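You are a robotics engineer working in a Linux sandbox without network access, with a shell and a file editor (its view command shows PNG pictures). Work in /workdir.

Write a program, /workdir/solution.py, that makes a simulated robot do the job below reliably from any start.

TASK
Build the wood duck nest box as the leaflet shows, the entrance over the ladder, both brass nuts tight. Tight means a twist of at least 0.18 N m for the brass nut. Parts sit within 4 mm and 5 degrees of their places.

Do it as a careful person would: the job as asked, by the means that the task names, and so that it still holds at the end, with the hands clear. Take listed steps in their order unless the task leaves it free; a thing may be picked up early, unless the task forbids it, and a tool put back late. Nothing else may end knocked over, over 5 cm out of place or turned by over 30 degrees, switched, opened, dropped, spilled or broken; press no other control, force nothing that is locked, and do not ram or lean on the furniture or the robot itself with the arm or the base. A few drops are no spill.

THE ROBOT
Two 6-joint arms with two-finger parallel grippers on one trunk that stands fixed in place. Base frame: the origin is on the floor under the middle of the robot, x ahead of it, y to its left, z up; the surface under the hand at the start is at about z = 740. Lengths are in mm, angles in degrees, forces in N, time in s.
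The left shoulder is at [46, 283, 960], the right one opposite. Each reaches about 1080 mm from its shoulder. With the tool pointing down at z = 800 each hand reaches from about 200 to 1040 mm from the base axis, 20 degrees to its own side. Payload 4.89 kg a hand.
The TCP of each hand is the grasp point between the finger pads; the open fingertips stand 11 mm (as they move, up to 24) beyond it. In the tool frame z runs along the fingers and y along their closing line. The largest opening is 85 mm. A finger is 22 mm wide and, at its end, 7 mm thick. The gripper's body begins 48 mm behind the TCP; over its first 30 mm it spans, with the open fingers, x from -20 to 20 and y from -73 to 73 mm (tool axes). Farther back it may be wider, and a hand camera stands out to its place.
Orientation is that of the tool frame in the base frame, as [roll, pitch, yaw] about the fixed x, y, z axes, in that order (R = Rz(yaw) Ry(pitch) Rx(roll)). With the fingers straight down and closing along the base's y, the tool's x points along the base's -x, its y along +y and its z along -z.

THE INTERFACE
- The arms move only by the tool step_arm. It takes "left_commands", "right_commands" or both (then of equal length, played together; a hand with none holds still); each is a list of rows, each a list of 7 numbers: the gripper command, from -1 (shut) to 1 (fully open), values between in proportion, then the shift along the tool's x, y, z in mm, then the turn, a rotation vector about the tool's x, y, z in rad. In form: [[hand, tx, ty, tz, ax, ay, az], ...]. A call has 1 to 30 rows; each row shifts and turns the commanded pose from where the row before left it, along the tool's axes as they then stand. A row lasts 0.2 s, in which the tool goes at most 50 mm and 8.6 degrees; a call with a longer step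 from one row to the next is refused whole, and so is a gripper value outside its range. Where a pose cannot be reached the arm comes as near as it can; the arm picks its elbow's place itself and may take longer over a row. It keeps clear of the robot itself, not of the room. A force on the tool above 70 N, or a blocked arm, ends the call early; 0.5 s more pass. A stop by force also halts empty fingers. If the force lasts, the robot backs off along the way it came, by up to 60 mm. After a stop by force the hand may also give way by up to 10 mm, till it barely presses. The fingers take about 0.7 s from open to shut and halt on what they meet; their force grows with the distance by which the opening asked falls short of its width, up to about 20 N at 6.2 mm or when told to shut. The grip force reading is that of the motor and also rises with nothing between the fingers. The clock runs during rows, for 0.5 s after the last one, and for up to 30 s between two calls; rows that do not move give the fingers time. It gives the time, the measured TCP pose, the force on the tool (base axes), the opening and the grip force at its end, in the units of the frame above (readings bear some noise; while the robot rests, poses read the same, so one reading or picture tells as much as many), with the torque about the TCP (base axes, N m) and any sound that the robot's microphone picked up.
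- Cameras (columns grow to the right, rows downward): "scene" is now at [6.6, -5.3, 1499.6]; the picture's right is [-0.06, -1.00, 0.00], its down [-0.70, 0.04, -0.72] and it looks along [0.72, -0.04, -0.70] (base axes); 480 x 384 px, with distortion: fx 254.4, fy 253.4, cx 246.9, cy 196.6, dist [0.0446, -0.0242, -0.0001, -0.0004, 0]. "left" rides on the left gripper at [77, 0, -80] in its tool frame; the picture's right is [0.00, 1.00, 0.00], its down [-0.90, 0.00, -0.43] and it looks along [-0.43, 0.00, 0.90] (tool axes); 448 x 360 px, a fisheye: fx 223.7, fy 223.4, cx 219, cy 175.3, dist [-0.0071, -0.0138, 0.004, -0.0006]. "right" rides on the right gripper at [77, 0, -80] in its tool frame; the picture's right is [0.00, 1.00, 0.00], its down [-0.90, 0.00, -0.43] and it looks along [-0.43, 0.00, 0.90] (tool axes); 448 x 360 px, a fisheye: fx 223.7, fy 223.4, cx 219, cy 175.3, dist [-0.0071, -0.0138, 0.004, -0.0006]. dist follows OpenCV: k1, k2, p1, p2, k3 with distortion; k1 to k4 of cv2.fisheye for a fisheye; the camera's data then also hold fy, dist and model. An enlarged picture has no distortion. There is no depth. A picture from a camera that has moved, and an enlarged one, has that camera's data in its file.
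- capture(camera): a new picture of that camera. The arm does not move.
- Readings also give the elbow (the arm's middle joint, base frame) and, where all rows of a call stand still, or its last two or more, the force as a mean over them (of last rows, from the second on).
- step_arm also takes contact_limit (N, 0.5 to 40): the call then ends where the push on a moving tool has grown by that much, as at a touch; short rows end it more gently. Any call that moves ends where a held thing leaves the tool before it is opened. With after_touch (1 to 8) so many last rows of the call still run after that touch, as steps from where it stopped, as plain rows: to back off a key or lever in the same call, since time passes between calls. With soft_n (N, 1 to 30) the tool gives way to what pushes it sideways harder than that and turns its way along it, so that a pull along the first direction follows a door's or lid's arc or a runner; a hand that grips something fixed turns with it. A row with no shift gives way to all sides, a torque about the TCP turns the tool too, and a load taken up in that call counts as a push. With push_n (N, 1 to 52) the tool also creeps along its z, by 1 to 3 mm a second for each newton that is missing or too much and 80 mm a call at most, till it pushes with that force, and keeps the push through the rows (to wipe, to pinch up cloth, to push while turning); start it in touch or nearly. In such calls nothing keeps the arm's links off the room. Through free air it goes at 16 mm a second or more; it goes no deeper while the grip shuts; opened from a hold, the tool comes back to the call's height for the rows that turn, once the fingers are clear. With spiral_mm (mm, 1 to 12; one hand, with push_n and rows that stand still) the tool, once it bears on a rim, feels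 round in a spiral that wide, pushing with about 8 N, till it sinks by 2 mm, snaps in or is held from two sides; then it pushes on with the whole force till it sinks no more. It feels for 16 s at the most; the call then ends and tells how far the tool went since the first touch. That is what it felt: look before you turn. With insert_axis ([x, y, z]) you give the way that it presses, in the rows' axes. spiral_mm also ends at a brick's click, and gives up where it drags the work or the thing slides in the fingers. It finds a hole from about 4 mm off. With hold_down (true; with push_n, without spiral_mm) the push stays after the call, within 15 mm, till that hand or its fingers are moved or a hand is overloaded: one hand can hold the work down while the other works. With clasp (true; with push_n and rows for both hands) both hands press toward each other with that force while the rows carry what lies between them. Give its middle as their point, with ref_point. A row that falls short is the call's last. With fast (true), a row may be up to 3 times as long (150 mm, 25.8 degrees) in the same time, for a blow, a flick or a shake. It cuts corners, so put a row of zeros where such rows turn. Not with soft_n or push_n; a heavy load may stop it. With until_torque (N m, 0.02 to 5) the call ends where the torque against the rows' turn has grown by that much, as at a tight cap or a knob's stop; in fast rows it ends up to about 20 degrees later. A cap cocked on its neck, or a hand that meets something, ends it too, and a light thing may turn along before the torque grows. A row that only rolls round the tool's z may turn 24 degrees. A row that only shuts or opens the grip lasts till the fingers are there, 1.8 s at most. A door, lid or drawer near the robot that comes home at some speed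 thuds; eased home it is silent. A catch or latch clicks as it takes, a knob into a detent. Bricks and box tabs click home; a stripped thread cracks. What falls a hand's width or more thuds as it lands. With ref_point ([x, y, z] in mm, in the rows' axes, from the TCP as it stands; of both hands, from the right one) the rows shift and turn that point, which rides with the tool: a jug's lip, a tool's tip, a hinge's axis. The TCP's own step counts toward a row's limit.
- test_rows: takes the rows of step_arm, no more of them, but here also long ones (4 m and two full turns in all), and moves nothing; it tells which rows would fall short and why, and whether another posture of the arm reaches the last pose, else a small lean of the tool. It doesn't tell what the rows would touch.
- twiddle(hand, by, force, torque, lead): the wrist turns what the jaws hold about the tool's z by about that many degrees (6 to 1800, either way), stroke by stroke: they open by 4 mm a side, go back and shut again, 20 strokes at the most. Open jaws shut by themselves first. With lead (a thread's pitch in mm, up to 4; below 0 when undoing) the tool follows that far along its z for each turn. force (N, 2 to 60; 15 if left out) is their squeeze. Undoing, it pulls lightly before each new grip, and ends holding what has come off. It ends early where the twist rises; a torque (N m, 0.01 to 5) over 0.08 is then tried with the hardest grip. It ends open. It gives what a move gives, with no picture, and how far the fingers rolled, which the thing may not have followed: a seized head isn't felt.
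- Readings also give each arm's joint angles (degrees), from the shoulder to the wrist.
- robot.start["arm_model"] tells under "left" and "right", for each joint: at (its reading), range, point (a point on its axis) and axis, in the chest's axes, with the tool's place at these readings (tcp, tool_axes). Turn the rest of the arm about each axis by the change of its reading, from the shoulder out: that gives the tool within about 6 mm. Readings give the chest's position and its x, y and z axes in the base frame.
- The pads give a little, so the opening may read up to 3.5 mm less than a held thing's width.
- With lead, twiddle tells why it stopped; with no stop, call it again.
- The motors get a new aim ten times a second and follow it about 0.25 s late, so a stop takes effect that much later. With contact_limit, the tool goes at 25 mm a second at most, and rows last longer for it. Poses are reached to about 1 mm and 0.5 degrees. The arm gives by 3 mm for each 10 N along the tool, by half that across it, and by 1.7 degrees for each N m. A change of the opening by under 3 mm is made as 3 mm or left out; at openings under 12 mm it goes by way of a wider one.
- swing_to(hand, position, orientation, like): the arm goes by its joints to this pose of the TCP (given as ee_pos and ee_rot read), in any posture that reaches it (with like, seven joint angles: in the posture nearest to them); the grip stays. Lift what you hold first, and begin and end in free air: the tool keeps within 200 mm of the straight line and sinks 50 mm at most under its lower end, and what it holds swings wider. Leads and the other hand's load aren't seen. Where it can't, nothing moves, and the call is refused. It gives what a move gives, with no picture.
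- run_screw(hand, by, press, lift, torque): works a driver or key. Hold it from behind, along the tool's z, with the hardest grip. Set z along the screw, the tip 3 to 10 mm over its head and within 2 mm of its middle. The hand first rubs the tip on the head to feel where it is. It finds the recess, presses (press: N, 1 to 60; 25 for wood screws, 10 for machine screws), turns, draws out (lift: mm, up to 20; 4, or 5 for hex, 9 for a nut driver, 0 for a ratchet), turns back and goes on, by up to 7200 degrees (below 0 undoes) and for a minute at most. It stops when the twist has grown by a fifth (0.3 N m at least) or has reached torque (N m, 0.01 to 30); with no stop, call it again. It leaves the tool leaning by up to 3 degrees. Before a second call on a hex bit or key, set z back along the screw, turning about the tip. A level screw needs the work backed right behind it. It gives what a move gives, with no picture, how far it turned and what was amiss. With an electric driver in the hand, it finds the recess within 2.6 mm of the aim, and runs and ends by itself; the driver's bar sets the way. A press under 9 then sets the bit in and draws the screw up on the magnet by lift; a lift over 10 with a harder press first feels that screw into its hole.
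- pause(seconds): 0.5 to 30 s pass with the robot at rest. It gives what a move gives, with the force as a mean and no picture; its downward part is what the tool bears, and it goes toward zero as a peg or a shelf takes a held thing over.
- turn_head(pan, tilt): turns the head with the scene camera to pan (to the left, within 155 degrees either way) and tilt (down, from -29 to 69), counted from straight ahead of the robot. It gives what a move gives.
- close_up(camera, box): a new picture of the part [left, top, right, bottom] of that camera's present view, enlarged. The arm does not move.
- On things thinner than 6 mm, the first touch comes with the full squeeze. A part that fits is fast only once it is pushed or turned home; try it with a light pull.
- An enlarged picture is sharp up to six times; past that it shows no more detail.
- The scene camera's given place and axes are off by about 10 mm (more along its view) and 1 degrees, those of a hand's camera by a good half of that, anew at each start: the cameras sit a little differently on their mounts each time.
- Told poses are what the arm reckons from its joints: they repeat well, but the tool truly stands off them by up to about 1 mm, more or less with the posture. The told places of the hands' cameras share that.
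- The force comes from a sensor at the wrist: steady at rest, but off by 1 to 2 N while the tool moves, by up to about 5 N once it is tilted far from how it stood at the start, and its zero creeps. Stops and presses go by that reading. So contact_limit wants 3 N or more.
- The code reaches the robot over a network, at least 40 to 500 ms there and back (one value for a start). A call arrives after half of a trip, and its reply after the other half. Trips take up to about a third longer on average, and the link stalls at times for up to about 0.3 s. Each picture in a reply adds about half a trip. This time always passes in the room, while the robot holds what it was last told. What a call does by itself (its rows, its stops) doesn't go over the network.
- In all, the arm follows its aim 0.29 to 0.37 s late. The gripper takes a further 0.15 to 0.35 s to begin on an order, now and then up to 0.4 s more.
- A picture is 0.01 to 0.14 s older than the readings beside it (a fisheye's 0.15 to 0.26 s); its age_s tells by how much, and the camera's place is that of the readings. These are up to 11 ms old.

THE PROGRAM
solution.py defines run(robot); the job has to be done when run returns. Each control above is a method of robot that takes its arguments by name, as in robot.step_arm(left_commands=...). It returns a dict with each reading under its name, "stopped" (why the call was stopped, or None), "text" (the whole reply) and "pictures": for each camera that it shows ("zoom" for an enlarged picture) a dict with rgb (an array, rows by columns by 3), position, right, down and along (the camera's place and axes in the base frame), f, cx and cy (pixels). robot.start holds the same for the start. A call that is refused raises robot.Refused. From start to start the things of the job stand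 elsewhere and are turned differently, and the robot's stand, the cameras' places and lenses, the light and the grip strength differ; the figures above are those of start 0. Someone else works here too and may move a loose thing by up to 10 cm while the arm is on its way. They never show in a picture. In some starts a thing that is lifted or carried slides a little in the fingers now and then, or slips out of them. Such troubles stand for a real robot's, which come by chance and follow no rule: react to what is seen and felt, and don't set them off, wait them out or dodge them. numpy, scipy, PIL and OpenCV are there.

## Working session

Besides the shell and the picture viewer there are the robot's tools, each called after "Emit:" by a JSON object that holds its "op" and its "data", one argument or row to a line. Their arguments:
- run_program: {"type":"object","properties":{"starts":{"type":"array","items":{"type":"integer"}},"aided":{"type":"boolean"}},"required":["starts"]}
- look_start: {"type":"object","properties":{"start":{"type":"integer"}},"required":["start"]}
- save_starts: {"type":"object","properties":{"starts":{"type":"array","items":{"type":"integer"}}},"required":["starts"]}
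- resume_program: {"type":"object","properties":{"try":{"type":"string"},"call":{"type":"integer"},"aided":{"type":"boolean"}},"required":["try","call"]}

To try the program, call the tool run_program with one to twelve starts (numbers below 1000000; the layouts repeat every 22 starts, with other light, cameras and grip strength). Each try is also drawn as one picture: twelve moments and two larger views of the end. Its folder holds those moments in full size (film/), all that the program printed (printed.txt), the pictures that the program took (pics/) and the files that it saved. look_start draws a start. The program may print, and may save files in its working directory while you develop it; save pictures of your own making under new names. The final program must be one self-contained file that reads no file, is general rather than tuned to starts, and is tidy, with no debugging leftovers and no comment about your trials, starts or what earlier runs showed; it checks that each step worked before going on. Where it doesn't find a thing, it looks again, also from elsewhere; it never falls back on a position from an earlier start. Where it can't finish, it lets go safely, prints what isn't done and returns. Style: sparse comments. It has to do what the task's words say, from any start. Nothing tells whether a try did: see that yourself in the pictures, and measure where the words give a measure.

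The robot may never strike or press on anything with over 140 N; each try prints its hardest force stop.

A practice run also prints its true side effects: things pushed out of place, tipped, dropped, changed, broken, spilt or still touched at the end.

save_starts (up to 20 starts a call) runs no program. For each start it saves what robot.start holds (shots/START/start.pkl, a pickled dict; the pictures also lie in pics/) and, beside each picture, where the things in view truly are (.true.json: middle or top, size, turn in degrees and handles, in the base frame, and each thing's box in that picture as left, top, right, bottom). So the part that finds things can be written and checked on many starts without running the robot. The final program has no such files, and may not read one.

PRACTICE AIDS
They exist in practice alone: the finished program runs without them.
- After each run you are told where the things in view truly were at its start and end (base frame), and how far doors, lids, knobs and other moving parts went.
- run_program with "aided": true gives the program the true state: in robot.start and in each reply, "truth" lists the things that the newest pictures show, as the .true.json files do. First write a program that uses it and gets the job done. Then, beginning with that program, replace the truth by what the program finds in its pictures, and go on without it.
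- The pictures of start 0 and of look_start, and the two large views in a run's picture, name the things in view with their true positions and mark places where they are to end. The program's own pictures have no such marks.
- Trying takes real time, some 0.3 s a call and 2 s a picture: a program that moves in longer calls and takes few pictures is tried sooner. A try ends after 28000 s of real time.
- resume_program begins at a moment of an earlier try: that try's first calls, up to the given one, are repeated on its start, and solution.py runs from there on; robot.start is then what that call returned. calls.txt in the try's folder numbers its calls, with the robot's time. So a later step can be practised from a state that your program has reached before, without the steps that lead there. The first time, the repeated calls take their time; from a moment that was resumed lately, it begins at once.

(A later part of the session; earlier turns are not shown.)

Emit:
{"op": "run_program", "data": {
  "starts": [153,154,155,156,157,158,159,160,161,162,163,164]
}}

```text
start 153: the program ran to its end; ended at 1113 s after 446 calls; force stops 0; side effects: none; picture: runs/030_start153/film.png
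truly, at the start (base frame, mm): nest box floor middle [840.0, 61.0, 777.0], turned -95.0 degrees; wall board middle [740.0, 297.0, 804.0], turned 0.0 degrees; wall board middle [740.0, -197.0, 804.0], turned 0.0 degrees; wall board middle [740.0, 341.0, 804.0], turned 0.0 degrees; wall board middle [740.0, -241.0, 804.0], turned 0.0 degrees; wall board middle [740.0, 385.0, 804.0], turned 0.0 degrees; wall board middle [740.0, -285.0, 804.0], turned 0.0 degrees; wall board middle [740.0, 429.0, 804.0], turned 0.0 degrees; wall board middle [740.0, -329.0, 804.0], turned 0.0 degrees; entrance board middle [740.0, 253.0, 804.0], turned 0.0 degrees; wall board middle [740.0, -153.0, 804.0], turned 0.0 degrees; wall board middle [740.0, 473.0, 804.0], turned 0.0 degrees; wall board middle [740.0, -373.0, 804.0], turned 0.0 degrees; top board middle [740.0, 517.0, 795.0], turned 0.0 degrees; top board middle [740.0, -417.0, 795.0], turned 0.0 degrees; duckling ladder middle [625.0, 41.0, 749.0], turned -3.0 degrees
truly, at the end (base frame, mm): nest box floor middle [679.0, 31.0, 777.0], turned -179.0 degrees; wall board middle [677.0, 128.0, 814.0], turned 1.0 degrees; wall board middle [580.0, 29.0, 869.0], turned 91.0 degrees; wall board middle [775.0, 32.0, 869.0], turned 91.0 degrees; wall board middle [679.0, -67.0, 924.0], turned 1.0 degrees; wall board middle [676.0, 128.0, 924.0], turned 1.0 degrees; wall board middle [580.0, 29.0, 979.0], turned 91.0 degrees; wall board middle [775.0, 32.0, 979.0], turned -89.0 degrees; wall board middle [680.0, -66.0, 1034.0], turned 1.0 degrees; entrance board middle [676.0, 129.0, 1034.0], turned 1.0 degrees; wall board middle [680.0, -67.0, 814.0], turned 1.0 degrees; wall board middle [775.0, 34.0, 1089.0], turned -89.0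 degrees; wall board middle [580.0, 30.0, 1089.0], turned 91.0 degrees; top board middle [676.0, 129.0, 1135.0], turned 1.0 degrees; top board middle [680.0, -65.0, 1135.0], turned 1.0 degrees; duckling ladder middle [678.0, 106.0, 859.0], turned 0.0 degrees
-----------------------------------------------------------------------------------------------------------------------------------------------------------------------------------------------------------------------------------------------------------------------------------------------------------------------------------------------------------------------------------------------------------------------------------------------------------------------------------------------------------------------------------------------------------------------------------------------------------------------------------------------------------------------------------------------------------------------------------------------------------------------------------------------------------------------------------------------------------------------------------------------------------------------------------------------------------------------------------------------------------------------------------------------------------------------------------------------------------------------------------------------------------------------------------------------------------------------------------------------------------------------------------------------------------------------------------------------------------------------------------------------------------------------------------------------------------------------------------------------------------------------------------------------------------------------------------------------------------------------------------------------------------------------------------------------------------------------------------------------------------------------------------------------------------------------------------------------------------------------------------------------------------------------------------------------------------------------------------------------------------------------------------------------------------------------------------------------------------------------------------------------------------------------------------------------------------------------------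-----------------------------------------------------------------------------------------------------------------------------------------------------------------------------------------------------------------------------------------------------------------------------------------------------------------------------
 446 FAILED the nut could not be handled

start 154: the program ran to its end; ended at 1200 s after 394 calls; force stops 0; side effects: none; picture: runs/030_start154/film.png
truly, at the start (base frame, mm): nest box floor middle [805.0, -7.0, 777.0], turned -90.0 degrees; wall board middle [740.0, 247.0, 804.0], turned 0.0 degrees; wall board middle [740.0, -247.0, 804.0], turned 0.0 degrees; wall board middle [740.0, 291.0, 804.0], turned 0.0 degrees; wall board middle [740.0, -291.0, 804.0], turned 0.0 degrees; wall board middle [740.0, 335.0, 804.0], turned 0.0 degrees; wall board middle [740.0, -335.0, 804.0], turned 0.0 degrees; wall board middle [740.0, 379.0, 804.0], turned 0.0 degrees; wall board middle [740.0, -379.0, 804.0], turned 0.0 degrees; entrance board middle [740.0, 203.0, 804.0], turned 0.0 degrees; wall board middle [740.0, -203.0, 804.0], turned 0.0 degrees; wall board middle [740.0, 423.0, 804.0], turned 0.0 degrees; wall board middle [740.0, -423.0, 804.0], turned 0.0 degrees; top board middle [740.0, 467.0, 795.0], turned 0.0 degrees; top board middle [740.0, -467.0, 795.0], turned 0.0 degrees; duckling ladder middle [619.0, 17.0, 749.0], turned -5.0 degrees
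truly, at the end (base frame, mm): nest box floor middle [683.0, -1.0, 777.0], turned -179.0 degrees; wall board middle [683.0, 96.0, 814.0], turned 1.0 degrees; wall board middle [781.0, 0.0, 869.0], turned 91.0 degrees; wall board middle [586.0, -2.0, 869.0], turned 91.0 degrees; wall board middle [684.0, -98.0, 924.0], turned 1.0 degrees; wall board middle [682.0, 96.0, 924.0], turned 0.0 degrees; wall board middle [781.0, 0.0, 979.0], turned 91.0 degrees; wall board middle [586.0, -2.0, 979.0], turned -89.0 degrees; wall board middle [684.0, -99.0, 1034.0], turned 0.0 degrees; entrance board middle [682.0, 96.0, 1034.0], turned 0.0 degrees; wall board middle [685.0, -99.0, 814.0], turned 1.0 degrees; wall board middle [586.0, -1.0, 1089.0], turned -89.0 degrees; wall board middle [781.0, -1.0, 1089.0], turned 90.0 degrees; top board middle [682.0, 96.0, 1135.0], turned 0.0 degrees; top board middle [684.0, -99.0, 1135.0], turned 0.0 degrees; duckling ladder middle [683.0, 74.0, 859.0], turned 1.0 degrees
-------------------------------------------------------------------------------------------------------------------------------------------------------------------------------------------------------------------------------------------------------------------------------------------------------------------------------------------------------------------------------------------------------------------------------------------------------------------------------------------------------------------------------------------------------------------------------------------------------------------------------------------------------------------------------------------------------------------------------------------------------------------------------------------------------------------------------------------------------------------------------------------------------------------------------------------------------------------------------------------------------------------------------------------------------------------------------------------------------------------------------------------------------------------------------------------------------------------------------------------------------------------------------------------------------------------------------------------------------------------------------------------------------------------------------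------------------------------------------------------------------------------------------------------------------------------------------------------------------------------------------------------------------------------------------------------------------------------------------------------------------------------------------------------------------------------------------------------------------------------------------------------------------------------------------------------------------------------------------------------------------------------------------------------------------------------------------------------------------------------------------------------------------------------------------------------------------------------------------------------------------------------------------------------------------------------------------------------------------------------------------------------------------------------------------------------------------------------------------------------------------------------------------------------------------------------------------------------
 394 ALL DONE

start 155: the program ran to its end; ended at 1550 s after 556 calls; force stops 2, the hardest at 94 N; side effects: nest nut0 on the floor; picture: runs/030_start155/film.png
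truly, at the start (base frame, mm): nest box floor middle [902.0, 45.0, 777.0], turned -88.0 degrees; wall board middle [740.0, 247.0, 804.0], turned 0.0 degrees; wall board middle [740.0, -247.0, 804.0], turned 0.0 degrees; wall board middle [740.0, 291.0, 804.0], turned 0.0 degrees; wall board middle [740.0, -291.0, 804.0], turned 0.0 degrees; wall board middle [740.0, 335.0, 804.0], turned 0.0 degrees; wall board middle [740.0, -335.0, 804.0], turned 0.0 degrees; wall board middle [740.0, 379.0, 804.0], turned 0.0 degrees; wall board middle [740.0, -379.0, 804.0], turned 0.0 degrees; entrance board middle [740.0, 203.0, 804.0], turned 0.0 degrees; wall board middle [740.0, -203.0, 804.0], turned 0.0 degrees; wall board middle [740.0, 423.0, 804.0], turned 0.0 degrees; wall board middle [740.0, -423.0, 804.0], turned 0.0 degrees; top board middle [740.0, 467.0, 795.0], turned 0.0 degrees; top board middle [740.0, -467.0, 795.0], turned 0.0 degrees; duckling ladder middle [670.0, -9.0, 749.0], turned 1.0 degrees
truly, at the end (base frame, mm): nest box floor middle [741.0, -10.0, 777.0], turned -164.0 degrees; wall board middle [715.0, 84.0, 814.0], turned 16.0 degrees; wall board middle [836.0, 17.0, 869.0], turned 106.0 degrees; wall board middle [648.0, -36.0, 869.0], turned 106.0 degrees; wall board middle [768.0, -104.0, 924.0], turned 16.0 degrees; wall board middle [716.0, 84.0, 924.0], turned 16.0 degrees; wall board middle [836.0, 18.0, 979.0], turned 106.0 degrees; wall board middle [648.0, -37.0, 979.0], turned -74.0 degrees; wall board middle [767.0, -104.0, 1034.0], turned 17.0 degrees; entrance board middle [716.0, 84.0, 1034.0], turned 17.0 degrees; wall board middle [768.0, -104.0, 814.0], turned 16.0 degrees; wall board middle [648.0, -38.0, 1089.0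], turned -75.0 degrees; wall board middle [835.0, 19.0, 1089.0], turned 105.0 degrees; top board middle [716.0, 85.0, 1135.0], turned 17.0 degrees; top board middle [775.0, -99.0, 1162.0], turned 17.0 degrees; duckling ladder middle [721.0, 63.0, 859.0], turned 16.0 degrees
------------------------------------------------------------------------------------------------------------------------------------------------------------------------------------------------------------------------------------------------------------------------------------------------------------------------------------------------------------------------------------------------------------------------------------------------------------------------------------------------------------------------------------------------------------------------------------------------------------------------------------------------------------------------------------------------------------------------------------------------------------------------------------------------------------------------------------------------------------------------------------------------------------------------------------------------------------------------------------------------------------------------------------------------------------------------------------------------------------------------------------------------------------------------------------------------------------------------------------------------------------------------------------------------------------------------------------------------------------------------------------------------------------------------------------------------------------------------------------------------------------------------------------------------------------------------------------------------------------------------------------------------------------------------------------------------------------------------------------------------------------------------------------------------------------------------------------------------------------------------------------------------------------------------------------------------------------------------------------------------------------------------------------------------------------------------------------------------------------------------------------------------------------------------------------------------------------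-----------------------------------------------------------------------------------------------------------------------------------------------------------------------------------------------------------------------------------------------------------------------------------------------------------------------------------------------------
 556 FAILED the nut was not found

start 156: the program ran to its end; ended at 1884 s after 552 calls; force stops 0; side effects: none; picture: runs/030_start156/film.png
truly, at the start (base frame, mm): nest box floor middle [836.0, 93.0, 777.0], turned -87.0 degrees; wall board middle [740.0, 347.0, 804.0], turned 0.0 degrees; wall board middle [740.0, -147.0, 804.0], turned 0.0 degrees; wall board middle [740.0, 391.0, 804.0], turned 0.0 degrees; wall board middle [740.0, -191.0, 804.0], turned 0.0 degrees; wall board middle [740.0, 435.0, 804.0], turned 0.0 degrees; wall board middle [740.0, -235.0, 804.0], turned 0.0 degrees; wall board middle [740.0, 479.0, 804.0], turned 0.0 degrees; wall board middle [740.0, -279.0, 804.0], turned 0.0 degrees; entrance board middle [740.0, 303.0, 804.0], turned 0.0 degrees; wall board middle [740.0, -103.0, 804.0], turned 0.0 degrees; wall board middle [740.0, 523.0, 804.0], turned 0.0 degrees; wall board middle [740.0, -323.0, 804.0], turned 0.0 degrees; top board middle [740.0, 567.0, 795.0], turned 0.0 degrees; top board middle [740.0, -367.0, 795.0], turned 0.0 degrees; duckling ladder middle [630.0, 126.0, 749.0], turned 6.0 degrees
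truly, at the end (base frame, mm): nest box floor middle [684.0, 63.0, 777.0], turned 180.0 degrees; wall board middle [685.0, 161.0, 814.0], turned 0.0 degrees; wall board middle [588.0, 64.0, 869.0], turned 89.0 degrees; wall board middle [783.0, 62.0, 869.0], turned 90.0 degrees; wall board middle [684.0, -35.0, 924.0], turned -1.0 degrees; wall board middle [686.0, 161.0, 924.0], turned -1.0 degrees; wall board middle [588.0, 64.0, 979.0], turned 89.0 degrees; wall board middle [783.0, 62.0, 979.0], turned -91.0 degrees; wall board middle [684.0, -35.0, 1034.0], turned -1.0 degrees; entrance board middle [686.0, 160.0, 1034.0], turned -1.0 degrees; wall board middle [684.0, -35.0, 814.0], turned 0.0 degrees; wall board middle [783.0, 60.0, 1089.0], turned -91.0 degrees; wall board middle [588.0, 64.0, 1089.0], turned 89.0 degrees; top board middle [687.0, 159.0, 1135.0], turned -1.0 degrees; top board middle [684.0, -36.0, 1135.0], turned -1.0 degrees; duckling ladder middle [684.0, 138.0, 859.0], turned 0.0 degrees
-------------------------------------------------------------------------------------------------------------------------------------------------------------------------------------------------------------------------------------------------------------------------------------------------------------------------------------------------------------------------------------------------------------------------------------------------------------------------------------------------------------------------------------------------------------------------------------------------------------------------------------------------------------------------------------------------------------------------------------------------------------------------------------------------------------------------------------------------------------------------------------------------------------------------------------------------------------------------------------------------------------------------------------------------------------------------------------------------------------------------------------------------------------------------------------------------------------------------------------------------------------------------------------------------------------------------------------------------------------------------------------------------------------------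------------------------------------------------------------------------------------------------------------------------------------------------------------------------------------------------------------------------------------------------------------------------------------------------------------------------------------------------------------------------------------------------------------------------------------------------------------------------------------------------------------------------------------------------------------------------------------------------------------------------------------------------------------------------------------------------------------------------------------------------------------------------------------------------------------------------------------------------------------------------------------------------------------------------------------------------------------------------------------------------------------------------------------------------------------------------------------------------------------------------------------------------------------------
 552 ALL DONE

start 157: the program ran to its end; ended at 1547 s after 519 calls; force stops 0; side effects: none; picture: runs/030_start157/film.png
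truly, at the start (base frame, mm): nest box floor middle [843.0, 76.0, 777.0], turned -90.0 degrees; wall board middle [740.0, 297.0, 804.0], turned 0.0 degrees; wall board middle [740.0, -197.0, 804.0], turned 0.0 degrees; wall board middle [740.0, 341.0, 804.0], turned 0.0 degrees; wall board middle [740.0, -241.0, 804.0], turned 0.0 degrees; wall board middle [740.0, 385.0, 804.0], turned 0.0 degrees; wall board middle [740.0, -285.0, 804.0], turned 0.0 degrees; wall board middle [740.0, 429.0, 804.0], turned 0.0 degrees; wall board middle [740.0, -329.0, 804.0], turned 0.0 degrees; entrance board middle [740.0, 253.0, 804.0], turned 0.0 degrees; wall board middle [740.0, -153.0, 804.0], turned 0.0 degrees; wall board middle [740.0, 473.0, 804.0], turned 0.0 degrees; wall board middle [740.0, -373.0, 804.0], turned 0.0 degrees; top board middle [740.0, 517.0, 795.0], turned 0.0 degrees; top board middle [740.0, -417.0, 795.0], turned 0.0 degrees; duckling ladder middle [652.0, 63.0, 749.0], turned -6.0 degrees
truly, at the end (base frame, mm): nest box floor middle [681.0, 32.0, 777.0], turned -179.0 degrees; wall board middle [679.0, 130.0, 814.0], turned 1.0 degrees; wall board middle [584.0, 31.0, 869.0], turned 91.0 degrees; wall board middle [779.0, 35.0, 869.0], turned 91.0 degrees; wall board middle [683.0, -65.0, 924.0], turned 1.0 degrees; wall board middle [680.0, 130.0, 924.0], turned 1.0 degrees; wall board middle [584.0, 32.0, 979.0], turned 91.0 degrees; wall board middle [779.0, 35.0, 979.0], turned -89.0 degrees; wall board middle [685.0, -64.0, 1034.0], turned 1.0 degrees; entrance board middle [679.0, 131.0, 1034.0], turned 1.0 degrees; wall board middle [682.0, -65.0, 814.0], turned 1.0 degrees; wall board middle [780.0, 36.0, 1089.0], turned -88.0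 degrees; wall board middle [585.0, 32.0, 1089.0], turned 92.0 degrees; top board middle [680.0, 132.0, 1135.0], turned 1.0 degrees; top board middle [685.0, -63.0, 1135.0], turned 1.0 degrees; duckling ladder middle [680.0, 107.0, 859.0], turned 1.0 degrees
-----------------------------------------------------------------------------------------------------------------------------------------------------------------------------------------------------------------------------------------------------------------------------------------------------------------------------------------------------------------------------------------------------------------------------------------------------------------------------------------------------------------------------------------------------------------------------------------------------------------------------------------------------------------------------------------------------------------------------------------------------------------------------------------------------------------------------------------------------------------------------------------------------------------------------------------------------------------------------------------------------------------------------------------------------------------------------------------------------------------------------------------------------------------------------------------------------------------------------------------------------------------------------------------------------------------------------------------------------------------------------------------------------------------------------------------------------------------------------------------------------------------------------------------------------------------------------------------------------------------------------------------------------------------------------------------------------------------------------------------------------------------------------------------------------------------------------------------------------------------------------------------------------------------------------------------------------------------------------------------------------------------------------------------------------------------------------------------------------------------------------------------------------------------------------------------------------------------------------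--------------------------------------------------------------------------------------------------------------------------------------------------------------------------------------------------------------------------------------------------------------------------------------------------------------------------------------------------------
 519 ALL DONE

start 158: the program ran to its end; ended at 1403 s after 455 calls; force stops 0; side effects: none; picture: runs/030_start158/film.png
truly, at the start (base frame, mm): nest box floor middle [815.0, 150.0, 777.0], turned -90.0 degrees; wall board middle [740.0, 397.0, 804.0], turned 0.0 degrees; wall board middle [740.0, -97.0, 804.0], turned 0.0 degrees; wall board middle [740.0, 441.0, 804.0], turned 0.0 degrees; wall board middle [740.0, -141.0, 804.0], turned 0.0 degrees; wall board middle [740.0, 485.0, 804.0], turned 0.0 degrees; wall board middle [740.0, -185.0, 804.0], turned 0.0 degrees; wall board middle [740.0, 529.0, 804.0], turned 0.0 degrees; wall board middle [740.0, -229.0, 804.0], turned 0.0 degrees; entrance board middle [740.0, 353.0, 804.0], turned 0.0 degrees; wall board middle [740.0, -53.0, 804.0], turned 0.0 degrees; wall board middle [740.0, 573.0, 804.0], turned 0.0 degrees; wall board middle [740.0, -273.0, 804.0], turned 0.0 degrees; top board middle [740.0, 617.0, 795.0], turned 0.0 degrees; top board middle [740.0, -317.0, 795.0], turned 0.0 degrees; duckling ladder middle [628.0, 186.0, 749.0], turned -4.0 degrees
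truly, at the end (base frame, mm): nest box floor middle [682.0, 115.0, 777.0], turned -180.0 degrees; wall board middle [682.0, 212.0, 814.0], turned 0.0 degrees; wall board middle [585.0, 115.0, 869.0], turned 90.0 degrees; wall board middle [780.0, 115.0, 869.0], turned 90.0 degrees; wall board middle [683.0, 17.0, 924.0], turned 0.0 degrees; wall board middle [682.0, 212.0, 924.0], turned 0.0 degrees; wall board middle [585.0, 115.0, 979.0], turned 90.0 degrees; wall board middle [780.0, 114.0, 979.0], turned -90.0 degrees; wall board middle [684.0, 17.0, 1034.0], turned 0.0 degrees; entrance board middle [683.0, 212.0, 1034.0], turned 0.0 degrees; wall board middle [682.0, 17.0, 814.0], turned 0.0 degrees; wall board middle [781.0, 114.0, 1089.0], turned -90.0 degrees; wall board middle [586.0, 116.0, 1089.0], turned 90.0 degrees; top board middle [683.0, 213.0, 1135.0], turned 0.0 degrees; top board middle [685.0, 18.0, 1135.0], turned 0.0 degrees; duckling ladder middle [681.0, 190.0, 859.0], turned 0.0 degrees
---------------------------------------------------------------------------------------------------------------------------------------------------------------------------------------------------------------------------------------------------------------------------------------------------------------------------------------------------------------------------------------------------------------------------------------------------------------------------------------------------------------------------------------------------------------------------------------------------------------------------------------------------------------------------------------------------------------------------------------------------------------------------------------------------------------------------------------------------------------------------------------------------------------------------------------------------------------------------------------------------------------------------------------------------------------------------------------------------------------------------------------------------------------------------------------------------------------------------------------------------------------------------------------------------------------------------------------------------------------------------------------------------------------------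----------------------------------------------------------------------------------------------------------------------------------------------------------------------------------------------------------------------------------------------------------------------------------------------------------------------------------------------------------------------------------------------------------------------------------------------------------------------------------------------------------------------------------------------------------------------------------------------------------------------------------------------------------------------------------------------------------------------------------------------------------------------------------------------------------------------------------------------------------------------------------------------------------------------------------------------------------------------------------------------------------------------------------------------------------------------------------------------------------------------------------------------------------------
 455 ALL DONE

start 159: the program ran to its end; ended at 1608 s after 596 calls; force stops 0; side effects: nest nut0 on the floor; picture: runs/030_start159/film.png
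truly, at the start (base frame, mm): nest box floor middle [935.0, 71.0, 777.0], turned -7.0 degrees; wall board middle [740.0, 297.0, 804.0], turned 0.0 degrees; wall board middle [740.0, -197.0, 804.0], turned 0.0 degrees; wall board middle [740.0, 341.0, 804.0], turned 0.0 degrees; wall board middle [740.0, -241.0, 804.0], turned 0.0 degrees; wall board middle [740.0, 385.0, 804.0], turned 0.0 degrees; wall board middle [740.0, -285.0, 804.0], turned 0.0 degrees; wall board middle [740.0, 429.0, 804.0], turned 0.0 degrees; wall board middle [740.0, -329.0, 804.0], turned 0.0 degrees; entrance board middle [740.0, 253.0, 804.0], turned 0.0 degrees; wall board middle [740.0, -153.0, 804.0], turned 0.0 degrees; wall board middle [740.0, 473.0, 804.0], turned 0.0 degrees; wall board middle [740.0, -373.0, 804.0], turned 0.0 degrees; top board middle [740.0, 517.0, 795.0], turned 0.0 degrees; top board middle [740.0, -417.0, 795.0], turned 0.0 degrees; duckling ladder middle [657.0, 63.0, 749.0], turned 19.0 degrees
truly, at the end (base frame, mm): nest box floor middle [683.0, 31.0, 777.0], turned 180.0 degrees; wall board middle [684.0, 129.0, 814.0], turned 0.0 degrees; wall board middle [586.0, 32.0, 869.0], turned 90.0 degrees; wall board middle [781.0, 32.0, 869.0], turned 90.0 degrees; wall board middle [684.0, -66.0, 924.0], turned 0.0 degrees; wall board middle [684.0, 129.0, 924.0], turned 0.0 degrees; wall board middle [586.0, 31.0, 979.0], turned 90.0 degrees; wall board middle [781.0, 31.0, 979.0], turned -90.0 degrees; wall board middle [683.0, -66.0, 1034.0], turned 0.0 degrees; entrance board middle [682.0, 129.0, 1034.0], turned 0.0 degrees; wall board middle [683.0, -66.0, 814.0], turned 0.0 degrees; wall board middle [781.0, 31.0, 1089.0], turned -90.0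 degrees; wall board middle [585.0, 31.0, 1089.0], turned -90.0 degrees; top board middle [683.0, 128.0, 1135.0], turned 0.0 degrees; top board middle [684.0, -66.0, 1135.0], turned 0.0 degrees; duckling ladder middle [683.0, 106.0, 859.0], turned 0.0 degrees
----------------------------------------------------------------------------------------------------------------------------------------------------------------------------------------------------------------------------------------------------------------------------------------------------------------------------------------------------------------------------------------------------------------------------------------------------------------------------------------------------------------------------------------------------------------------------------------------------------------------------------------------------------------------------------------------------------------------------------------------------------------------------------------------------------------------------------------------------------------------------------------------------------------------------------------------------------------------------------------------------------------------------------------------------------------------------------------------------------------------------------------------------------------------------------------------------------------------------------------------------------------------------------------------------------------------------------------------------------------------------------------------------------------------------------------------------------------------------------------------------------------------------------------------------------------------------------------------------------------------------------------------------------------------------------------------------------------------------------------------------------------------------------------------------------------------------------------------------------------------------------------------------------------------------------------------------------------------------------------------------------------------------------------------------------------------------------------------------------------------------------------------------------------------------------------------------------------------------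-------------------------------------------------------------------------------------------------------------------------------------------------------------------------------------------------------------------------------------------------------------------------------------------------------------------------------------
 596 FAILED the nut was not found

start 160: the program ran to its end; ended at 1372 s after 424 calls; force stops 0; side effects: none; picture: runs/030_start160/film.png
truly, at the start (base frame, mm): nest box floor middle [813.0, 50.0, 777.0], turned -92.0 degrees; wall board middle [740.0, 297.0, 804.0], turned 0.0 degrees; wall board middle [740.0, -197.0, 804.0], turned 0.0 degrees; wall board middle [740.0, 341.0, 804.0], turned 0.0 degrees; wall board middle [740.0, -241.0, 804.0], turned 0.0 degrees; wall board middle [740.0, 385.0, 804.0], turned 0.0 degrees; wall board middle [740.0, -285.0, 804.0], turned 0.0 degrees; wall board middle [740.0, 429.0, 804.0], turned 0.0 degrees; wall board middle [740.0, -329.0, 804.0], turned 0.0 degrees; entrance board middle [740.0, 253.0, 804.0], turned 0.0 degrees; wall board middle [740.0, -153.0, 804.0], turned 0.0 degrees; wall board middle [740.0, 473.0, 804.0], turned 0.0 degrees; wall board middle [740.0, -373.0, 804.0], turned 0.0 degrees; top board middle [740.0, 517.0, 795.0], turned 0.0 degrees; top board middle [740.0, -417.0, 795.0], turned 0.0 degrees; duckling ladder middle [622.0, 67.0, 749.0], turned 5.0 degrees
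truly, at the end (base frame, mm): nest box floor middle [681.0, 33.0, 777.0], turned -180.0 degrees; wall board middle [680.0, 130.0, 814.0], turned 0.0 degrees; wall board middle [583.0, 33.0, 869.0], turned 90.0 degrees; wall board middle [779.0, 33.0, 869.0], turned 90.0 degrees; wall board middle [682.0, -64.0, 924.0], turned 0.0 degrees; wall board middle [681.0, 131.0, 924.0], turned 0.0 degrees; wall board middle [583.0, 33.0, 979.0], turned -90.0 degrees; wall board middle [779.0, 33.0, 979.0], turned -90.0 degrees; wall board middle [681.0, -64.0, 1034.0], turned 0.0 degrees; entrance board middle [680.0, 131.0, 1034.0], turned 0.0 degrees; wall board middle [682.0, -65.0, 814.0], turned 0.0 degrees; wall board middle [778.0, 34.0, 1089.0], turned -90.0 degrees; wall board middle [583.0, 33.0, 1089.0], turned 90.0 degrees; top board middle [680.0, 131.0, 1135.0], turned 0.0 degrees; top board middle [681.0, -63.0, 1135.0], turned 0.0 degrees; duckling ladder middle [681.0, 108.0, 859.0], turned 0.0 degrees
-----------------------------------------------------------------------------------------------------------------------------------------------------------------------------------------------------------------------------------------------------------------------------------------------------------------------------------------------------------------------------------------------------------------------------------------------------------------------------------------------------------------------------------------------------------------------------------------------------------------------------------------------------------------------------------------------------------------------------------------------------------------------------------------------------------------------------------------------------------------------------------------------------------------------------------------------------------------------------------------------------------------------------------------------------------------------------------------------------------------------------------------------------------------------------------------------------------------------------------------------------------------------------------------------------------------------------------------------------------------------------------------------------------------------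--------------------------------------------------------------------------------------------------------------------------------------------------------------------------------------------------------------------------------------------------------------------------------------------------------------------------------------------------------------------------------------------------------------------------------------------------------------------------------------------------------------------------------------------------------------------------------------------------------------------------------------------------------------------------------------------------------------------------------------------------------------------------------------------------------------------------------------------------------------------------------------------------------------------------------------------------------------------------------------------------------------------------------------------------------------------------------------------------------------------------------------------------------------
 424 ALL DONE

start 161: the program ran to its end; ended at 1339 s after 414 calls; force stops 0; side effects: none; picture: runs/030_start161/film.png
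truly, at the start (base frame, mm): nest box floor middle [884.0, -12.0, 777.0], turned 77.0 degrees; wall board middle [740.0, 247.0, 804.0], turned 0.0 degrees; wall board middle [740.0, -247.0, 804.0], turned 0.0 degrees; wall board middle [740.0, 291.0, 804.0], turned 0.0 degrees; wall board middle [740.0, -291.0, 804.0], turned 0.0 degrees; wall board middle [740.0, 335.0, 804.0], turned 0.0 degrees; wall board middle [740.0, -335.0, 804.0], turned 0.0 degrees; wall board middle [740.0, 379.0, 804.0], turned 0.0 degrees; wall board middle [740.0, -379.0, 804.0], turned 0.0 degrees; entrance board middle [740.0, 203.0, 804.0], turned 0.0 degrees; wall board middle [740.0, -203.0, 804.0], turned 0.0 degrees; wall board middle [740.0, 423.0, 804.0], turned 0.0 degrees; wall board middle [740.0, -423.0, 804.0], turned 0.0 degrees; top board middle [740.0, 467.0, 795.0], turned 0.0 degrees; top board middle [740.0, -467.0, 795.0], turned 0.0 degrees; duckling ladder middle [646.0, -15.0, 749.0], turned 13.0 degrees
truly, at the end (base frame, mm): nest box floor middle [683.0, 0.0, 777.0], turned 179.0 degrees; wall board middle [685.0, 97.0, 814.0], turned -1.0 degrees; wall board middle [587.0, 1.0, 869.0], turned 89.0 degrees; wall board middle [782.0, -2.0, 869.0], turned 89.0 degrees; wall board middle [682.0, -98.0, 924.0], turned -1.0 degrees; wall board middle [685.0, 97.0, 924.0], turned -1.0 degrees; wall board middle [587.0, 1.0, 979.0], turned 89.0 degrees; wall board middle [782.0, -2.0, 979.0], turned -91.0 degrees; wall board middle [682.0, -98.0, 1034.0], turned -1.0 degrees; entrance board middle [685.0, 97.0, 1034.0], turned -1.0 degrees; wall board middle [683.0, -98.0, 814.0], turned -1.0 degrees; wall board middle [781.0, -2.0, 1089.0], turned -90.0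 degrees; wall board middle [586.0, 1.0, 1089.0], turned 90.0 degrees; top board middle [684.0, 96.0, 1135.0], turned -1.0 degrees; top board middle [682.0, -98.0, 1135.0], turned -1.0 degrees; duckling ladder middle [684.0, 75.0, 859.0], turned 179.0 degrees
----------------------------------------------------------------------------------------------------------------------------------------------------------------------------------------------------------------------------------------------------------------------------------------------------------------------------------------------------------------------------------------------------------------------------------------------------------------------------------------------------------------------------------------------------------------------------------------------------------------------------------------------------------------------------------------------------------------------------------------------------------------------------------------------------------------------------------------------------------------------------------------------------------------------------------------------------------------------------------------------------------------------------------------------------------------------------------------------------------------------------------------------------------------------------------------------------------------------------------------------------------------------------------------------------------------------------------------------------------------------------------------------------------------------------------------------------------------------------------------------------------------------------------------------------------------------------------------------------------------------------------------------------------------------------------------------------------------------------------------------------------------------------------------------------------------------------------------------------------------------------------------------------------------------------------------------------------------------------------------------------------------------------------------------------------------------------------------------------------------------------------------------------------------------------------------------------------------------------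---------------------------------------------------------------------------------------------------------------------------------------------------------------------------------------------------------------------------------------------------------------------------------------------------------------------------------------------------------
 414 ALL DONE

start 162: the program ran to its end; ended at 1351 s after 463 calls; force stops 0; side effects: nest nut0 on the floor; picture: runs/030_start162/film.png
truly, at the start (base frame, mm): nest box floor middle [821.0, 60.0, 777.0], turned -91.0 degrees; wall board middle [740.0, 297.0, 804.0], turned 0.0 degrees; wall board middle [740.0, -197.0, 804.0], turned 0.0 degrees; wall board middle [740.0, 341.0, 804.0], turned 0.0 degrees; wall board middle [740.0, -241.0, 804.0], turned 0.0 degrees; wall board middle [740.0, 385.0, 804.0], turned 0.0 degrees; wall board middle [740.0, -285.0, 804.0], turned 0.0 degrees; wall board middle [740.0, 429.0, 804.0], turned 0.0 degrees; wall board middle [740.0, -329.0, 804.0], turned 0.0 degrees; entrance board middle [740.0, 253.0, 804.0], turned 0.0 degrees; wall board middle [740.0, -153.0, 804.0], turned 0.0 degrees; wall board middle [740.0, 473.0, 804.0], turned 0.0 degrees; wall board middle [740.0, -373.0, 804.0], turned 0.0 degrees; top board middle [740.0, 517.0, 795.0], turned 0.0 degrees; top board middle [740.0, -417.0, 795.0], turned 0.0 degrees; duckling ladder middle [630.0, 34.0, 749.0], turned 2.0 degrees
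truly, at the end (base frame, mm): nest box floor middle [684.0, 33.0, 777.0], turned -179.0 degrees; wall board middle [683.0, 130.0, 814.0], turned 1.0 degrees; wall board middle [586.0, 32.0, 869.0], turned 91.0 degrees; wall board middle [781.0, 34.0, 869.0], turned 91.0 degrees; wall board middle [685.0, -65.0, 924.0], turned 1.0 degrees; wall board middle [682.0, 130.0, 924.0], turned 1.0 degrees; wall board middle [586.0, 31.0, 979.0], turned 91.0 degrees; wall board middle [781.0, 34.0, 979.0], turned -89.0 degrees; wall board middle [686.0, -66.0, 1034.0], turned 1.0 degrees; entrance board middle [682.0, 129.0, 1034.0], turned 1.0 degrees; wall board middle [685.0, -65.0, 814.0], turned 1.0 degrees; wall board middle [782.0, 33.0, 1089.0], turned -89.0 degrees; wall board middle [587.0, 30.0, 1089.0], turned 91.0 degrees; top board middle [682.0, 129.0, 1135.0], turned 1.0 degrees; top board middle [686.0, -66.0, 1135.0], turned 0.0 degrees; duckling ladder middle [683.0, 108.0, 859.0], turned 1.0 degrees
------------------------------------------------------------------------------------------------------------------------------------------------------------------------------------------------------------------------------------------------------------------------------------------------------------------------------------------------------------------------------------------------------------------------------------------------------------------------------------------------------------------------------------------------------------------------------------------------------------------------------------------------------------------------------------------------------------------------------------------------------------------------------------------------------------------------------------------------------------------------------------------------------------------------------------------------------------------------------------------------------------------------------------------------------------------------------------------------------------------------------------------------------------------------------------------------------------------------------------------------------------------------------------------------------------------------------------------------------------------------------------------------------------------------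-----------------------------------------------------------------------------------------------------------------------------------------------------------------------------------------------------------------------------------------------------------------------------------------------------------------------------------------------------------------------------------------------------------------------------------------------------------------------------------------------------------------------------------------------------------------------------------------------------------------------------------------------------------------------------------------------------------------------------------------------------------------------------------------------------------------------------------------------------------------------------------------------------------------------------------------------------------------------------------------------------------------------------------------------------------------------------------------------------------------------------------------
 463 FAILED the nut was not found

start 163: the program ran to its end; ended at 1361 s after 458 calls; force stops 0; side effects: nest nut0 on the floor; picture: runs/030_start163/film.png
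truly, at the start (base frame, mm): nest box floor middle [875.0, 23.0, 777.0], turned -77.0 degrees; wall board middle [740.0, 297.0, 804.0], turned 0.0 degrees; wall board middle [740.0, -197.0, 804.0], turned 0.0 degrees; wall board middle [740.0, 341.0, 804.0], turned 0.0 degrees; wall board middle [740.0, -241.0, 804.0], turned 0.0 degrees; wall board middle [740.0, 385.0, 804.0], turned 0.0 degrees; wall board middle [740.0, -285.0, 804.0], turned 0.0 degrees; wall board middle [740.0, 429.0, 804.0], turned 0.0 degrees; wall board middle [740.0, -329.0, 804.0], turned 0.0 degrees; entrance board middle [740.0, 253.0, 804.0], turned 0.0 degrees; wall board middle [740.0, -153.0, 804.0], turned 0.0 degrees; wall board middle [740.0, 473.0, 804.0], turned 0.0 degrees; wall board middle [740.0, -373.0, 804.0], turned 0.0 degrees; top board middle [740.0, 517.0, 795.0], turned 0.0 degrees; top board middle [740.0, -417.0, 795.0], turned 0.0 degrees; duckling ladder middle [656.0, 44.0, 749.0], turned 10.0 degrees
truly, at the end (base frame, mm): nest box floor middle [683.0, 32.0, 777.0], turned 180.0 degrees; wall board middle [683.0, 129.0, 814.0], turned 0.0 degrees; wall board middle [586.0, 31.0, 869.0], turned 90.0 degrees; wall board middle [781.0, 31.0, 869.0], turned 90.0 degrees; wall board middle [684.0, -66.0, 924.0], turned 0.0 degrees; wall board middle [684.0, 129.0, 924.0], turned 0.0 degrees; wall board middle [586.0, 30.0, 979.0], turned 90.0 degrees; wall board middle [782.0, 31.0, 979.0], turned -90.0 degrees; wall board middle [685.0, -67.0, 1034.0], turned 0.0 degrees; entrance board middle [684.0, 128.0, 1034.0], turned 0.0 degrees; wall board middle [683.0, -66.0, 814.0], turned 0.0 degrees; wall board middle [782.0, 32.0, 1089.0], turned -90.0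 degrees; wall board middle [587.0, 31.0, 1089.0], turned 90.0 degrees; top board middle [685.0, 128.0, 1135.0], turned 0.0 degrees; top board middle [685.0, -66.0, 1135.0], turned 0.0 degrees; duckling ladder middle [683.0, 107.0, 859.0], turned 0.0 degrees
-----------------------------------------------------------------------------------------------------------------------------------------------------------------------------------------------------------------------------------------------------------------------------------------------------------------------------------------------------------------------------------------------------------------------------------------------------------------------------------------------------------------------------------------------------------------------------------------------------------------------------------------------------------------------------------------------------------------------------------------------------------------------------------------------------------------------------------------------------------------------------------------------------------------------------------------------------------------------------------------------------------------------------------------------------------------------------------------------------------------------------------------------------------------------------------------------------------------------------------------------------------------------------------------------------------------------------------------------------------------------------------------------------------------------------------------------------------------------------------------------------------------------------------------------------------------------------------------------------------------------------------------------------------------------------------------------------------------------------------------------------------------------------------------------------------------------------------------------------------------------------------------------------------------------------------------------------------------------------------------------------------------------------------------------------------------------------------------------------------------------------------------------------------------------------------------------------------------------------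------------------------------------------------------------------------------------------------------------------------------------------------------------------------------------------------------------------------------------------------------------------------------------------------------------------------------------
 458 FAILED the nut was not found

start 164: the program ran to its end; ended at 1360 s after 534 calls; force stops 0; side effects: nest nut1 on the floor; nest nut1 was dropped, not set down; nest board31 was dropped, not set down; nest nut0 was dropped, not set down; picture: runs/030_start164/film.png
truly, at the start (base frame, mm): nest box floor middle [801.0, -33.0, 777.0], turned -90.0 degrees; wall board middle [740.0, 247.0, 804.0], turned 0.0 degrees; wall board middle [740.0, -247.0, 804.0], turned 0.0 degrees; wall board middle [740.0, 291.0, 804.0], turned 0.0 degrees; wall board middle [740.0, -291.0, 804.0], turned 0.0 degrees; wall board middle [740.0, 335.0, 804.0], turned 0.0 degrees; wall board middle [740.0, -335.0, 804.0], turned 0.0 degrees; wall board middle [740.0, 379.0, 804.0], turned 0.0 degrees; wall board middle [740.0, -379.0, 804.0], turned 0.0 degrees; entrance board middle [740.0, 203.0, 804.0], turned 0.0 degrees; wall board middle [740.0, -203.0, 804.0], turned 0.0 degrees; wall board middle [740.0, 423.0, 804.0], turned 0.0 degrees; wall board middle [740.0, -423.0, 804.0], turned 0.0 degrees; top board middle [740.0, 467.0, 795.0], turned 0.0 degrees; top board middle [740.0, -467.0, 795.0], turned 0.0 degrees; duckling ladder middle [623.0, -10.0, 749.0], turned 5.0 degrees
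truly, at the end (base frame, mm): nest box floor middle [684.0, 1.0, 777.0], turned -180.0 degrees; wall board middle [683.0, 98.0, 814.0], turned 0.0 degrees; wall board middle [587.0, -1.0, 869.0], turned 90.0 degrees; wall board middle [781.0, 1.0, 869.0], turned 91.0 degrees; wall board middle [685.0, -97.0, 924.0], turned 0.0 degrees; wall board middle [683.0, 97.0, 924.0], turned 0.0 degrees; wall board middle [587.0, -1.0, 979.0], turned 91.0 degrees; wall board middle [782.0, 1.0, 979.0], turned -90.0 degrees; wall board middle [685.0, -97.0, 1034.0], turned 0.0 degrees; entrance board middle [683.0, 98.0, 1034.0], turned 0.0 degrees; wall board middle [684.0, -97.0, 814.0], turned 0.0 degrees; wall board middle [781.0, 0.0, 1089.0], turned -89.0 degrees; wall board middle [586.0, -1.0, 1089.0], turned 91.0 degrees; top board middle [683.0, 97.0, 1135.0], turned 0.0 degrees; top board middle [686.0, -98.0, 1135.0], turned 1.0 degrees; duckling ladder middle [684.0, 76.0, 859.0], turned 0.0 degrees
---------------------------------------------------------------------------------------------------------------------------------------------------------------------------------------------------------------------------------------------------------------------------------------------------------------------------------------------------------------------------------------------------------------------------------------------------------------------------------------------------------------------------------------------------------------------------------------------------------------------------------------------------------------------------------------------------------------------------------------------------------------------------------------------------------------------------------------------------------------------------------------------------------------------------------------------------------------------------------------------------------------------------------------------------------------------------------------------------------------------------------------------------------------------------------------------------------------------------------------------------------------------------------------------------------------------------------------------------------------------------------------------------------------------------------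--------------------------------------------------------------------------------------------------------------------------------------------------------------------------------------------------------------------------------------------------------------------------------------------------------------------------------------------------------------------------------------------------------------------------------------------------------------------------------------------------------------------------------------------------------------------------------------------------------------------------------------------------------------------------------------------------------------------------------------------------------------------------------------------------------------------------------------------------------------------------------------------------------------------------------------------------------------------------------------------------------------------------------------------------------------------------------------------------------------------------------
 534 FAILED the nut was not found
```

```bash
cd /workdir; for s in 153 154 155 156 157 158 159 160 161 162 163 164; do echo "--- $s"; grep -h "LETTING\|slipped\|slid down" -A0 runs/030_start$s/printed.txt | cut -c1-120 > /tmp/a; awk '/LETTING|slipped|slid down/{print; want=1; next} want&&/SEEK/{print; want=0}' runs/030_start$s/printed.txt | sed 's/LETTING GO (test) of//; s/ x \[.*z \[/ z [/' | cut -c1-130; done
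```

```text
--- 153
  30    nut row 16 of 30 [681.3 -346.4 1225.6] 90
  39   SEEK nut True spot [681 -346 789] middle [705.9 -359.2 774.0] -175 z [-0.09 1.00 -0.03]
the nut slipped out of the left hand: trying again
  61   SEEK nut True spot [885 594 760] middle [882.7 595.3 746.1] -132 z [-0.00 0.00 1.00]
the wall board slipped out of the right hand: trying again
 219   SEEK wall board True spot [742 -315 768] middle [707.4 -193.5 776.6] -159 z [0.36 -0.93 0.01]
the roof half slipped out of the right hand: trying again
 342   SEEK roof half True spot [1045 -204 760] middle [1020.9 -213.5 753.0] -168 z [0.00 0.00 1.00]
 373    nut row 5 of 15 [781.2 -307.9 878.3] -154
 382   SEEK nut True spot [781 -308 768] middle [702.8 -287.6 766.0] -31 z [-0.10 -0.17 -0.98]
--- 154
  30    nut row 20 of 26 [677.3 502.9 880.0] 81
  39   SEEK nut True spot [677 503 760] middle [673.8 509.1 746.1] -127 z [-0.00 0.00 1.00]
 312    nut row 20 of 24 [703.0 -232.2 1193.7] -59
 321   SEEK nut True spot [703 -232 768] middle [756.9 -309.2 756.7] -57 z [-0.23 -0.15 0.96]
 350    nut row 7 of 27 [757.6 505.0 913.5] -155
 359   SEEK nut True spot [758 505 760] middle [756.0 504.3 746.1] -143 z [0.00 -0.00 1.00]
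--- 155
  30    nut row 9 of 24 [691.7 120.5 913.2] 0
  39   SEEK nut False spot [692 121 760] middle [743.2 -127.7 746.1] -0 z [-0.00 0.00 1.00]
 361    nut row 11 of 23 [733.0 -432.8 981.4] 60
 370   SEEK nut True spot [733 -433 768] middle [751.4 -436.4 756.8] -71 z [-0.50 -0.17 0.85]
the nut slipped out of the left hand: trying again
 447   SEEK nut True spot [700 -82 1187] middle [675.4 -101.5 1172.7] 59 z [0.07 -0.04 1.00]
the nut slipped out of the left hand: trying again
 471   SEEK nut True spot [733 41 1175] middle [646.1 -78.7 1173.1] 29 z [0.03 -0.05 1.00]
the nut slipped out of the left hand: trying again
 496   SEEK nut False spot [786 109 1175] middle [785.4 109.0 1277.1] -0 z [-0.02 0.08 1.00]
--- 156
  30    nut row 7 of 30 [696.9 -122.4 911.2] -18
  39   SEEK nut True spot [697 -122 768] middle [731.6 -125.4 761.1] -69 z [-0.43 -0.17 0.89]
the wall board slipped out of the right hand: trying again
 168   SEEK wall board True spot [740 -147 768] middle [739.5 -147.4 804.0] -180 z [0.00 -0.00 1.00]
 373    nut row 9 of 22 [754.8 -239.2 861.8] 160
 382   SEEK nut True spot [755 -239 768] middle [728.3 -298.1 755.2] -68 z [-0.08 -0.03 1.00]
the nut slipped out of the right hand: trying again
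 401   SEEK nut True spot [741 -290 768] middle [742.3 -346.2 751.3] -64 z [-0.15 -0.07 0.99]
the nut slipped out of the left hand: trying again
 464   SEEK nut True spot [853 573 760] middle [1008.9 527.4 744.0] -108 z [-0.70 0.23 0.67]
the nut slipped out of the left hand: trying again
 528   SEEK nut True spot [581 63 1175] middle [581.8 59.8 1161.2] -111 z [-0.12 0.05 0.99]
--- 157
  30    nut row 9 of 30 [730.4 -220.5 1002.1] 37
  39   SEEK nut True spot [730 -220 768] middle [740.4 -217.6 758.5] -73 z [-0.61 -0.18 0.77]
the wall board slipped out of the right hand: trying again
 173   SEEK wall board True spot [739 -284 768] middle [737.2 -283.3 804.2] 0 z [-0.00 0.00 1.00]
the wall board slipped out of the right hand: trying again
 186   SEEK wall board True spot [737 -283 768] middle [733.7 -303.0 815.2] -180 z [-0.00 -0.36 0.93]
the entrance board slipped out of the left hand: trying again
 238   SEEK entrance board True spot [741 253 768] middle [737.7 253.4 803.7] 0 z [-0.00 0.00 1.00]
the wall board slipped out of the right hand: trying again
 276   SEEK wall board True spot [740 -372 768] middle [738.4 -371.4 804.3] 0 z [0.00 0.00 1.00]
 382    nut row 18 of 24 [911.1 -68.7 799.5] 146
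 392   SEEK nut True spot [911 -69 760] middle [926.5 -51.0 746.1] 173 z [0.00 -0.00 1.00]
the nut slipped out of the right hand: trying again
 413   SEEK nut True spot [952 -113 760] middle [931.0 -186.2 746.1] -103 z [0.00 -0.00 1.00]
 442    nut row 9 of 23 [734.9 489.8 929.3] 136
 451   SEEK nut True spot [735 490 768] middle [722.0 592.8 754.4] -160 z [-0.12 0.33 -0.94]
the nut slipped out of the left hand: trying again
 471   SEEK nut True spot [757 578 760] middle [851.0 662.5 742.0] -66 z [-0.49 -0.22 0.85]
--- 158
  29    nut row 18 of 30 [715.3 535.1 1088.3] -95
  38   SEEK nut False spot [715 535 878] middle [761.5 307.8 746.1] -0 z [-0.00 -0.00 1.00]
 359    nut row 18 of 27 [724.9 359.7 1205.9] -32
 368   SEEK nut True spot [725 360 768] middle [715.2 557.7 754.7] 0 z [-0.04 0.00 1.00]
 422    nut row 8 of 20 [878.8 372.1 823.7] 70
 431   SEEK nut True spot [879 372 760] middle [838.1 388.0 746.1] -89 z [-0.00 0.00 1.00]
--- 159
  29    nut row 23 of 29 [749.8 549.3 974.6] -139
  38   SEEK nut False spot [750 549 760] middle [721.2 201.1 746.1] -0 z [-0.00 0.00 1.00]
the wall board slipped out of the left hand: trying again
 236   SEEK wall board True spot [741 429 768] middle [739.2 429.7 803.8] -180 z [0.00 -0.00 1.00]
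the wall board slipped out of the left hand: trying again
 249   SEEK wall board True spot [739 430 768] middle [737.5 428.8 804.1] 180 z [0.01 0.00 1.00]
the entrance board slipped out of the left hand: trying again
 274   SEEK entrance board True spot [741 253 768] middle [741.9 254.3 816.6] 177 z [0.15 -0.05 0.99]
the entrance board slipped out of the left hand: trying again
 287   SEEK entrance board True spot [733 255 768] middle [714.9 306.1 776.7] 13 z [0.22 -0.98 0.01]
the wall board slipped out of the right hand: trying again
 339   SEEK wall board True spot [739 -372 768] middle [742.2 -352.5 824.8] -175 z [0.00 -0.00 1.00]
the wall board slipped out of the right hand: trying again
 352   SEEK wall board True spot [739 -339 768] middle [797.0 -178.8 776.5] -26 z [-0.44 -0.90 0.00]
the roof half slipped out of the right hand: trying again
 451   SEEK roof half True spot [959 -252 760] middle [960.3 -249.5 753.0] -68 z [-0.00 -0.00 1.00]
the roof half slipped out of the right hand: trying again
 465   SEEK roof half True spot [960 -250 760] middle [958.9 -249.4 753.0] -68 z [-0.00 -0.00 1.00]
the nut slipped out of the right hand: trying again
 502   SEEK nut True spot [874 -546 760] middle [886.2 -544.6 746.1] -79 z [-0.00 -0.00 1.00]
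--- 160
  30    nut row 8 of 30 [707.7 -157.5 985.6] 32
  39   SEEK nut True spot [708 -157 878] middle [692.1 -119.0 746.1] -179 z [0.00 0.00 1.00]
the wall board slipped out of the right hand: trying again
 184   SEEK wall board True spot [740 -285 768] middle [726.4 -303.3 814.5] 180 z [-0.00 -0.36 0.93]
 353    nut row 6 of 23 [886.4 -476.0 864.9] -160
 362   SEEK nut True spot [886 -476 760] middle [885.7 -476.1 746.1] -112 z [-0.00 -0.00 1.00]
 391    nut row 5 of 20 [674.8 571.7 847.6] -180
 400   SEEK nut True spot [675 572 760] middle [680.4 568.6 746.1] -83 z [-0.00 0.00 1.00]
--- 161
  30    nut row 9 of 23 [717.6 -173.4 945.5] -0
  39   SEEK nut True spot [718 -173 760] middle [728.0 -138.3 754.3] 95 z [0.76 0.07 -0.65]
 327    nut row 20 of 35 [758.6 -362.1 1202.4] -56
 336   SEEK nut True spot [759 -362 768] middle [732.5 -588.3 746.1] 131 z [0.00 0.00 1.00]
 366    nut row 28 of 33 [692.9 165.1 1199.3] 93
 375   SEEK nut True spot [693 165 760] middle [892.1 143.3 746.1] -0 z [-0.00 0.00 1.00]
--- 162
  29    nut row 14 of 22 [727.9 440.8 1038.8] -56
  38   SEEK nut False spot [728 441 768] middle [658.9 184.1 746.1] 0 z [-0.00 -0.00 1.00]
 365    nut row 4 of 21 [809.4 -551.7 811.1] 177
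 374   SEEK nut True spot [809 -552 760] middle [808.5 -550.9 746.1] -116 z [-0.00 0.00 1.00]
--- 163
  29    nut row 23 of 30 [763.5 605.2 1013.4] -132
  38   SEEK nut False spot [764 605 760] middle [640.2 202.0 746.1] 0 z [-0.00 -0.00 1.00]
 359    nut row 16 of 21 [701.6 -235.1 1175.8] 122
 368   SEEK nut True spot [702 -235 768] middle [764.3 -238.7 754.0] -30 z [-0.08 -0.13 0.99]
--- 164
  29    nut row 13 of 29 [684.1 273.9 1047.6] -71
  38   SEEK nut True spot [684 274 789] middle [684.6 270.4 774.0] -98 z [-0.07 0.01 1.00]
the wall board slipped out of the right hand: trying again
 158   SEEK wall board True spot [740 -246 768] middle [737.8 -247.3 804.8] 0 z [0.00 0.00 1.00]
the wall board slipped out of the right hand: trying again
 259   SEEK wall board True spot [740 -380 768] middle [752.7 -283.5 777.0] -178 z [0.04 -1.00 0.01]
the wall board slipped out of the right hand: trying again
 289   SEEK wall board True spot [874 -125 760] middle [896.9 -159.1 763.6] -119 z [-0.87 0.48 0.13]
the wall board slipped out of the right hand: trying again
 316   SEEK wall board True spot [944 -91 760] middle [887.5 -92.7 747.9] -92 z [-1.00 0.04 0.01]
the roof half slipped out of the right hand: trying again
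 435   SEEK roof half True spot [942 -280 760] middle [943.1 -278.4 753.0] 97 z [-0.00 -0.00 1.00]
 465    nut row 7 of 23 [686.2 -560.7 928.0] -111
 474   SEEK nut False spot [686 -561 760] middle [641.2 -582.8 746.1] -90 z [-0.00 0.00 1.00]
```

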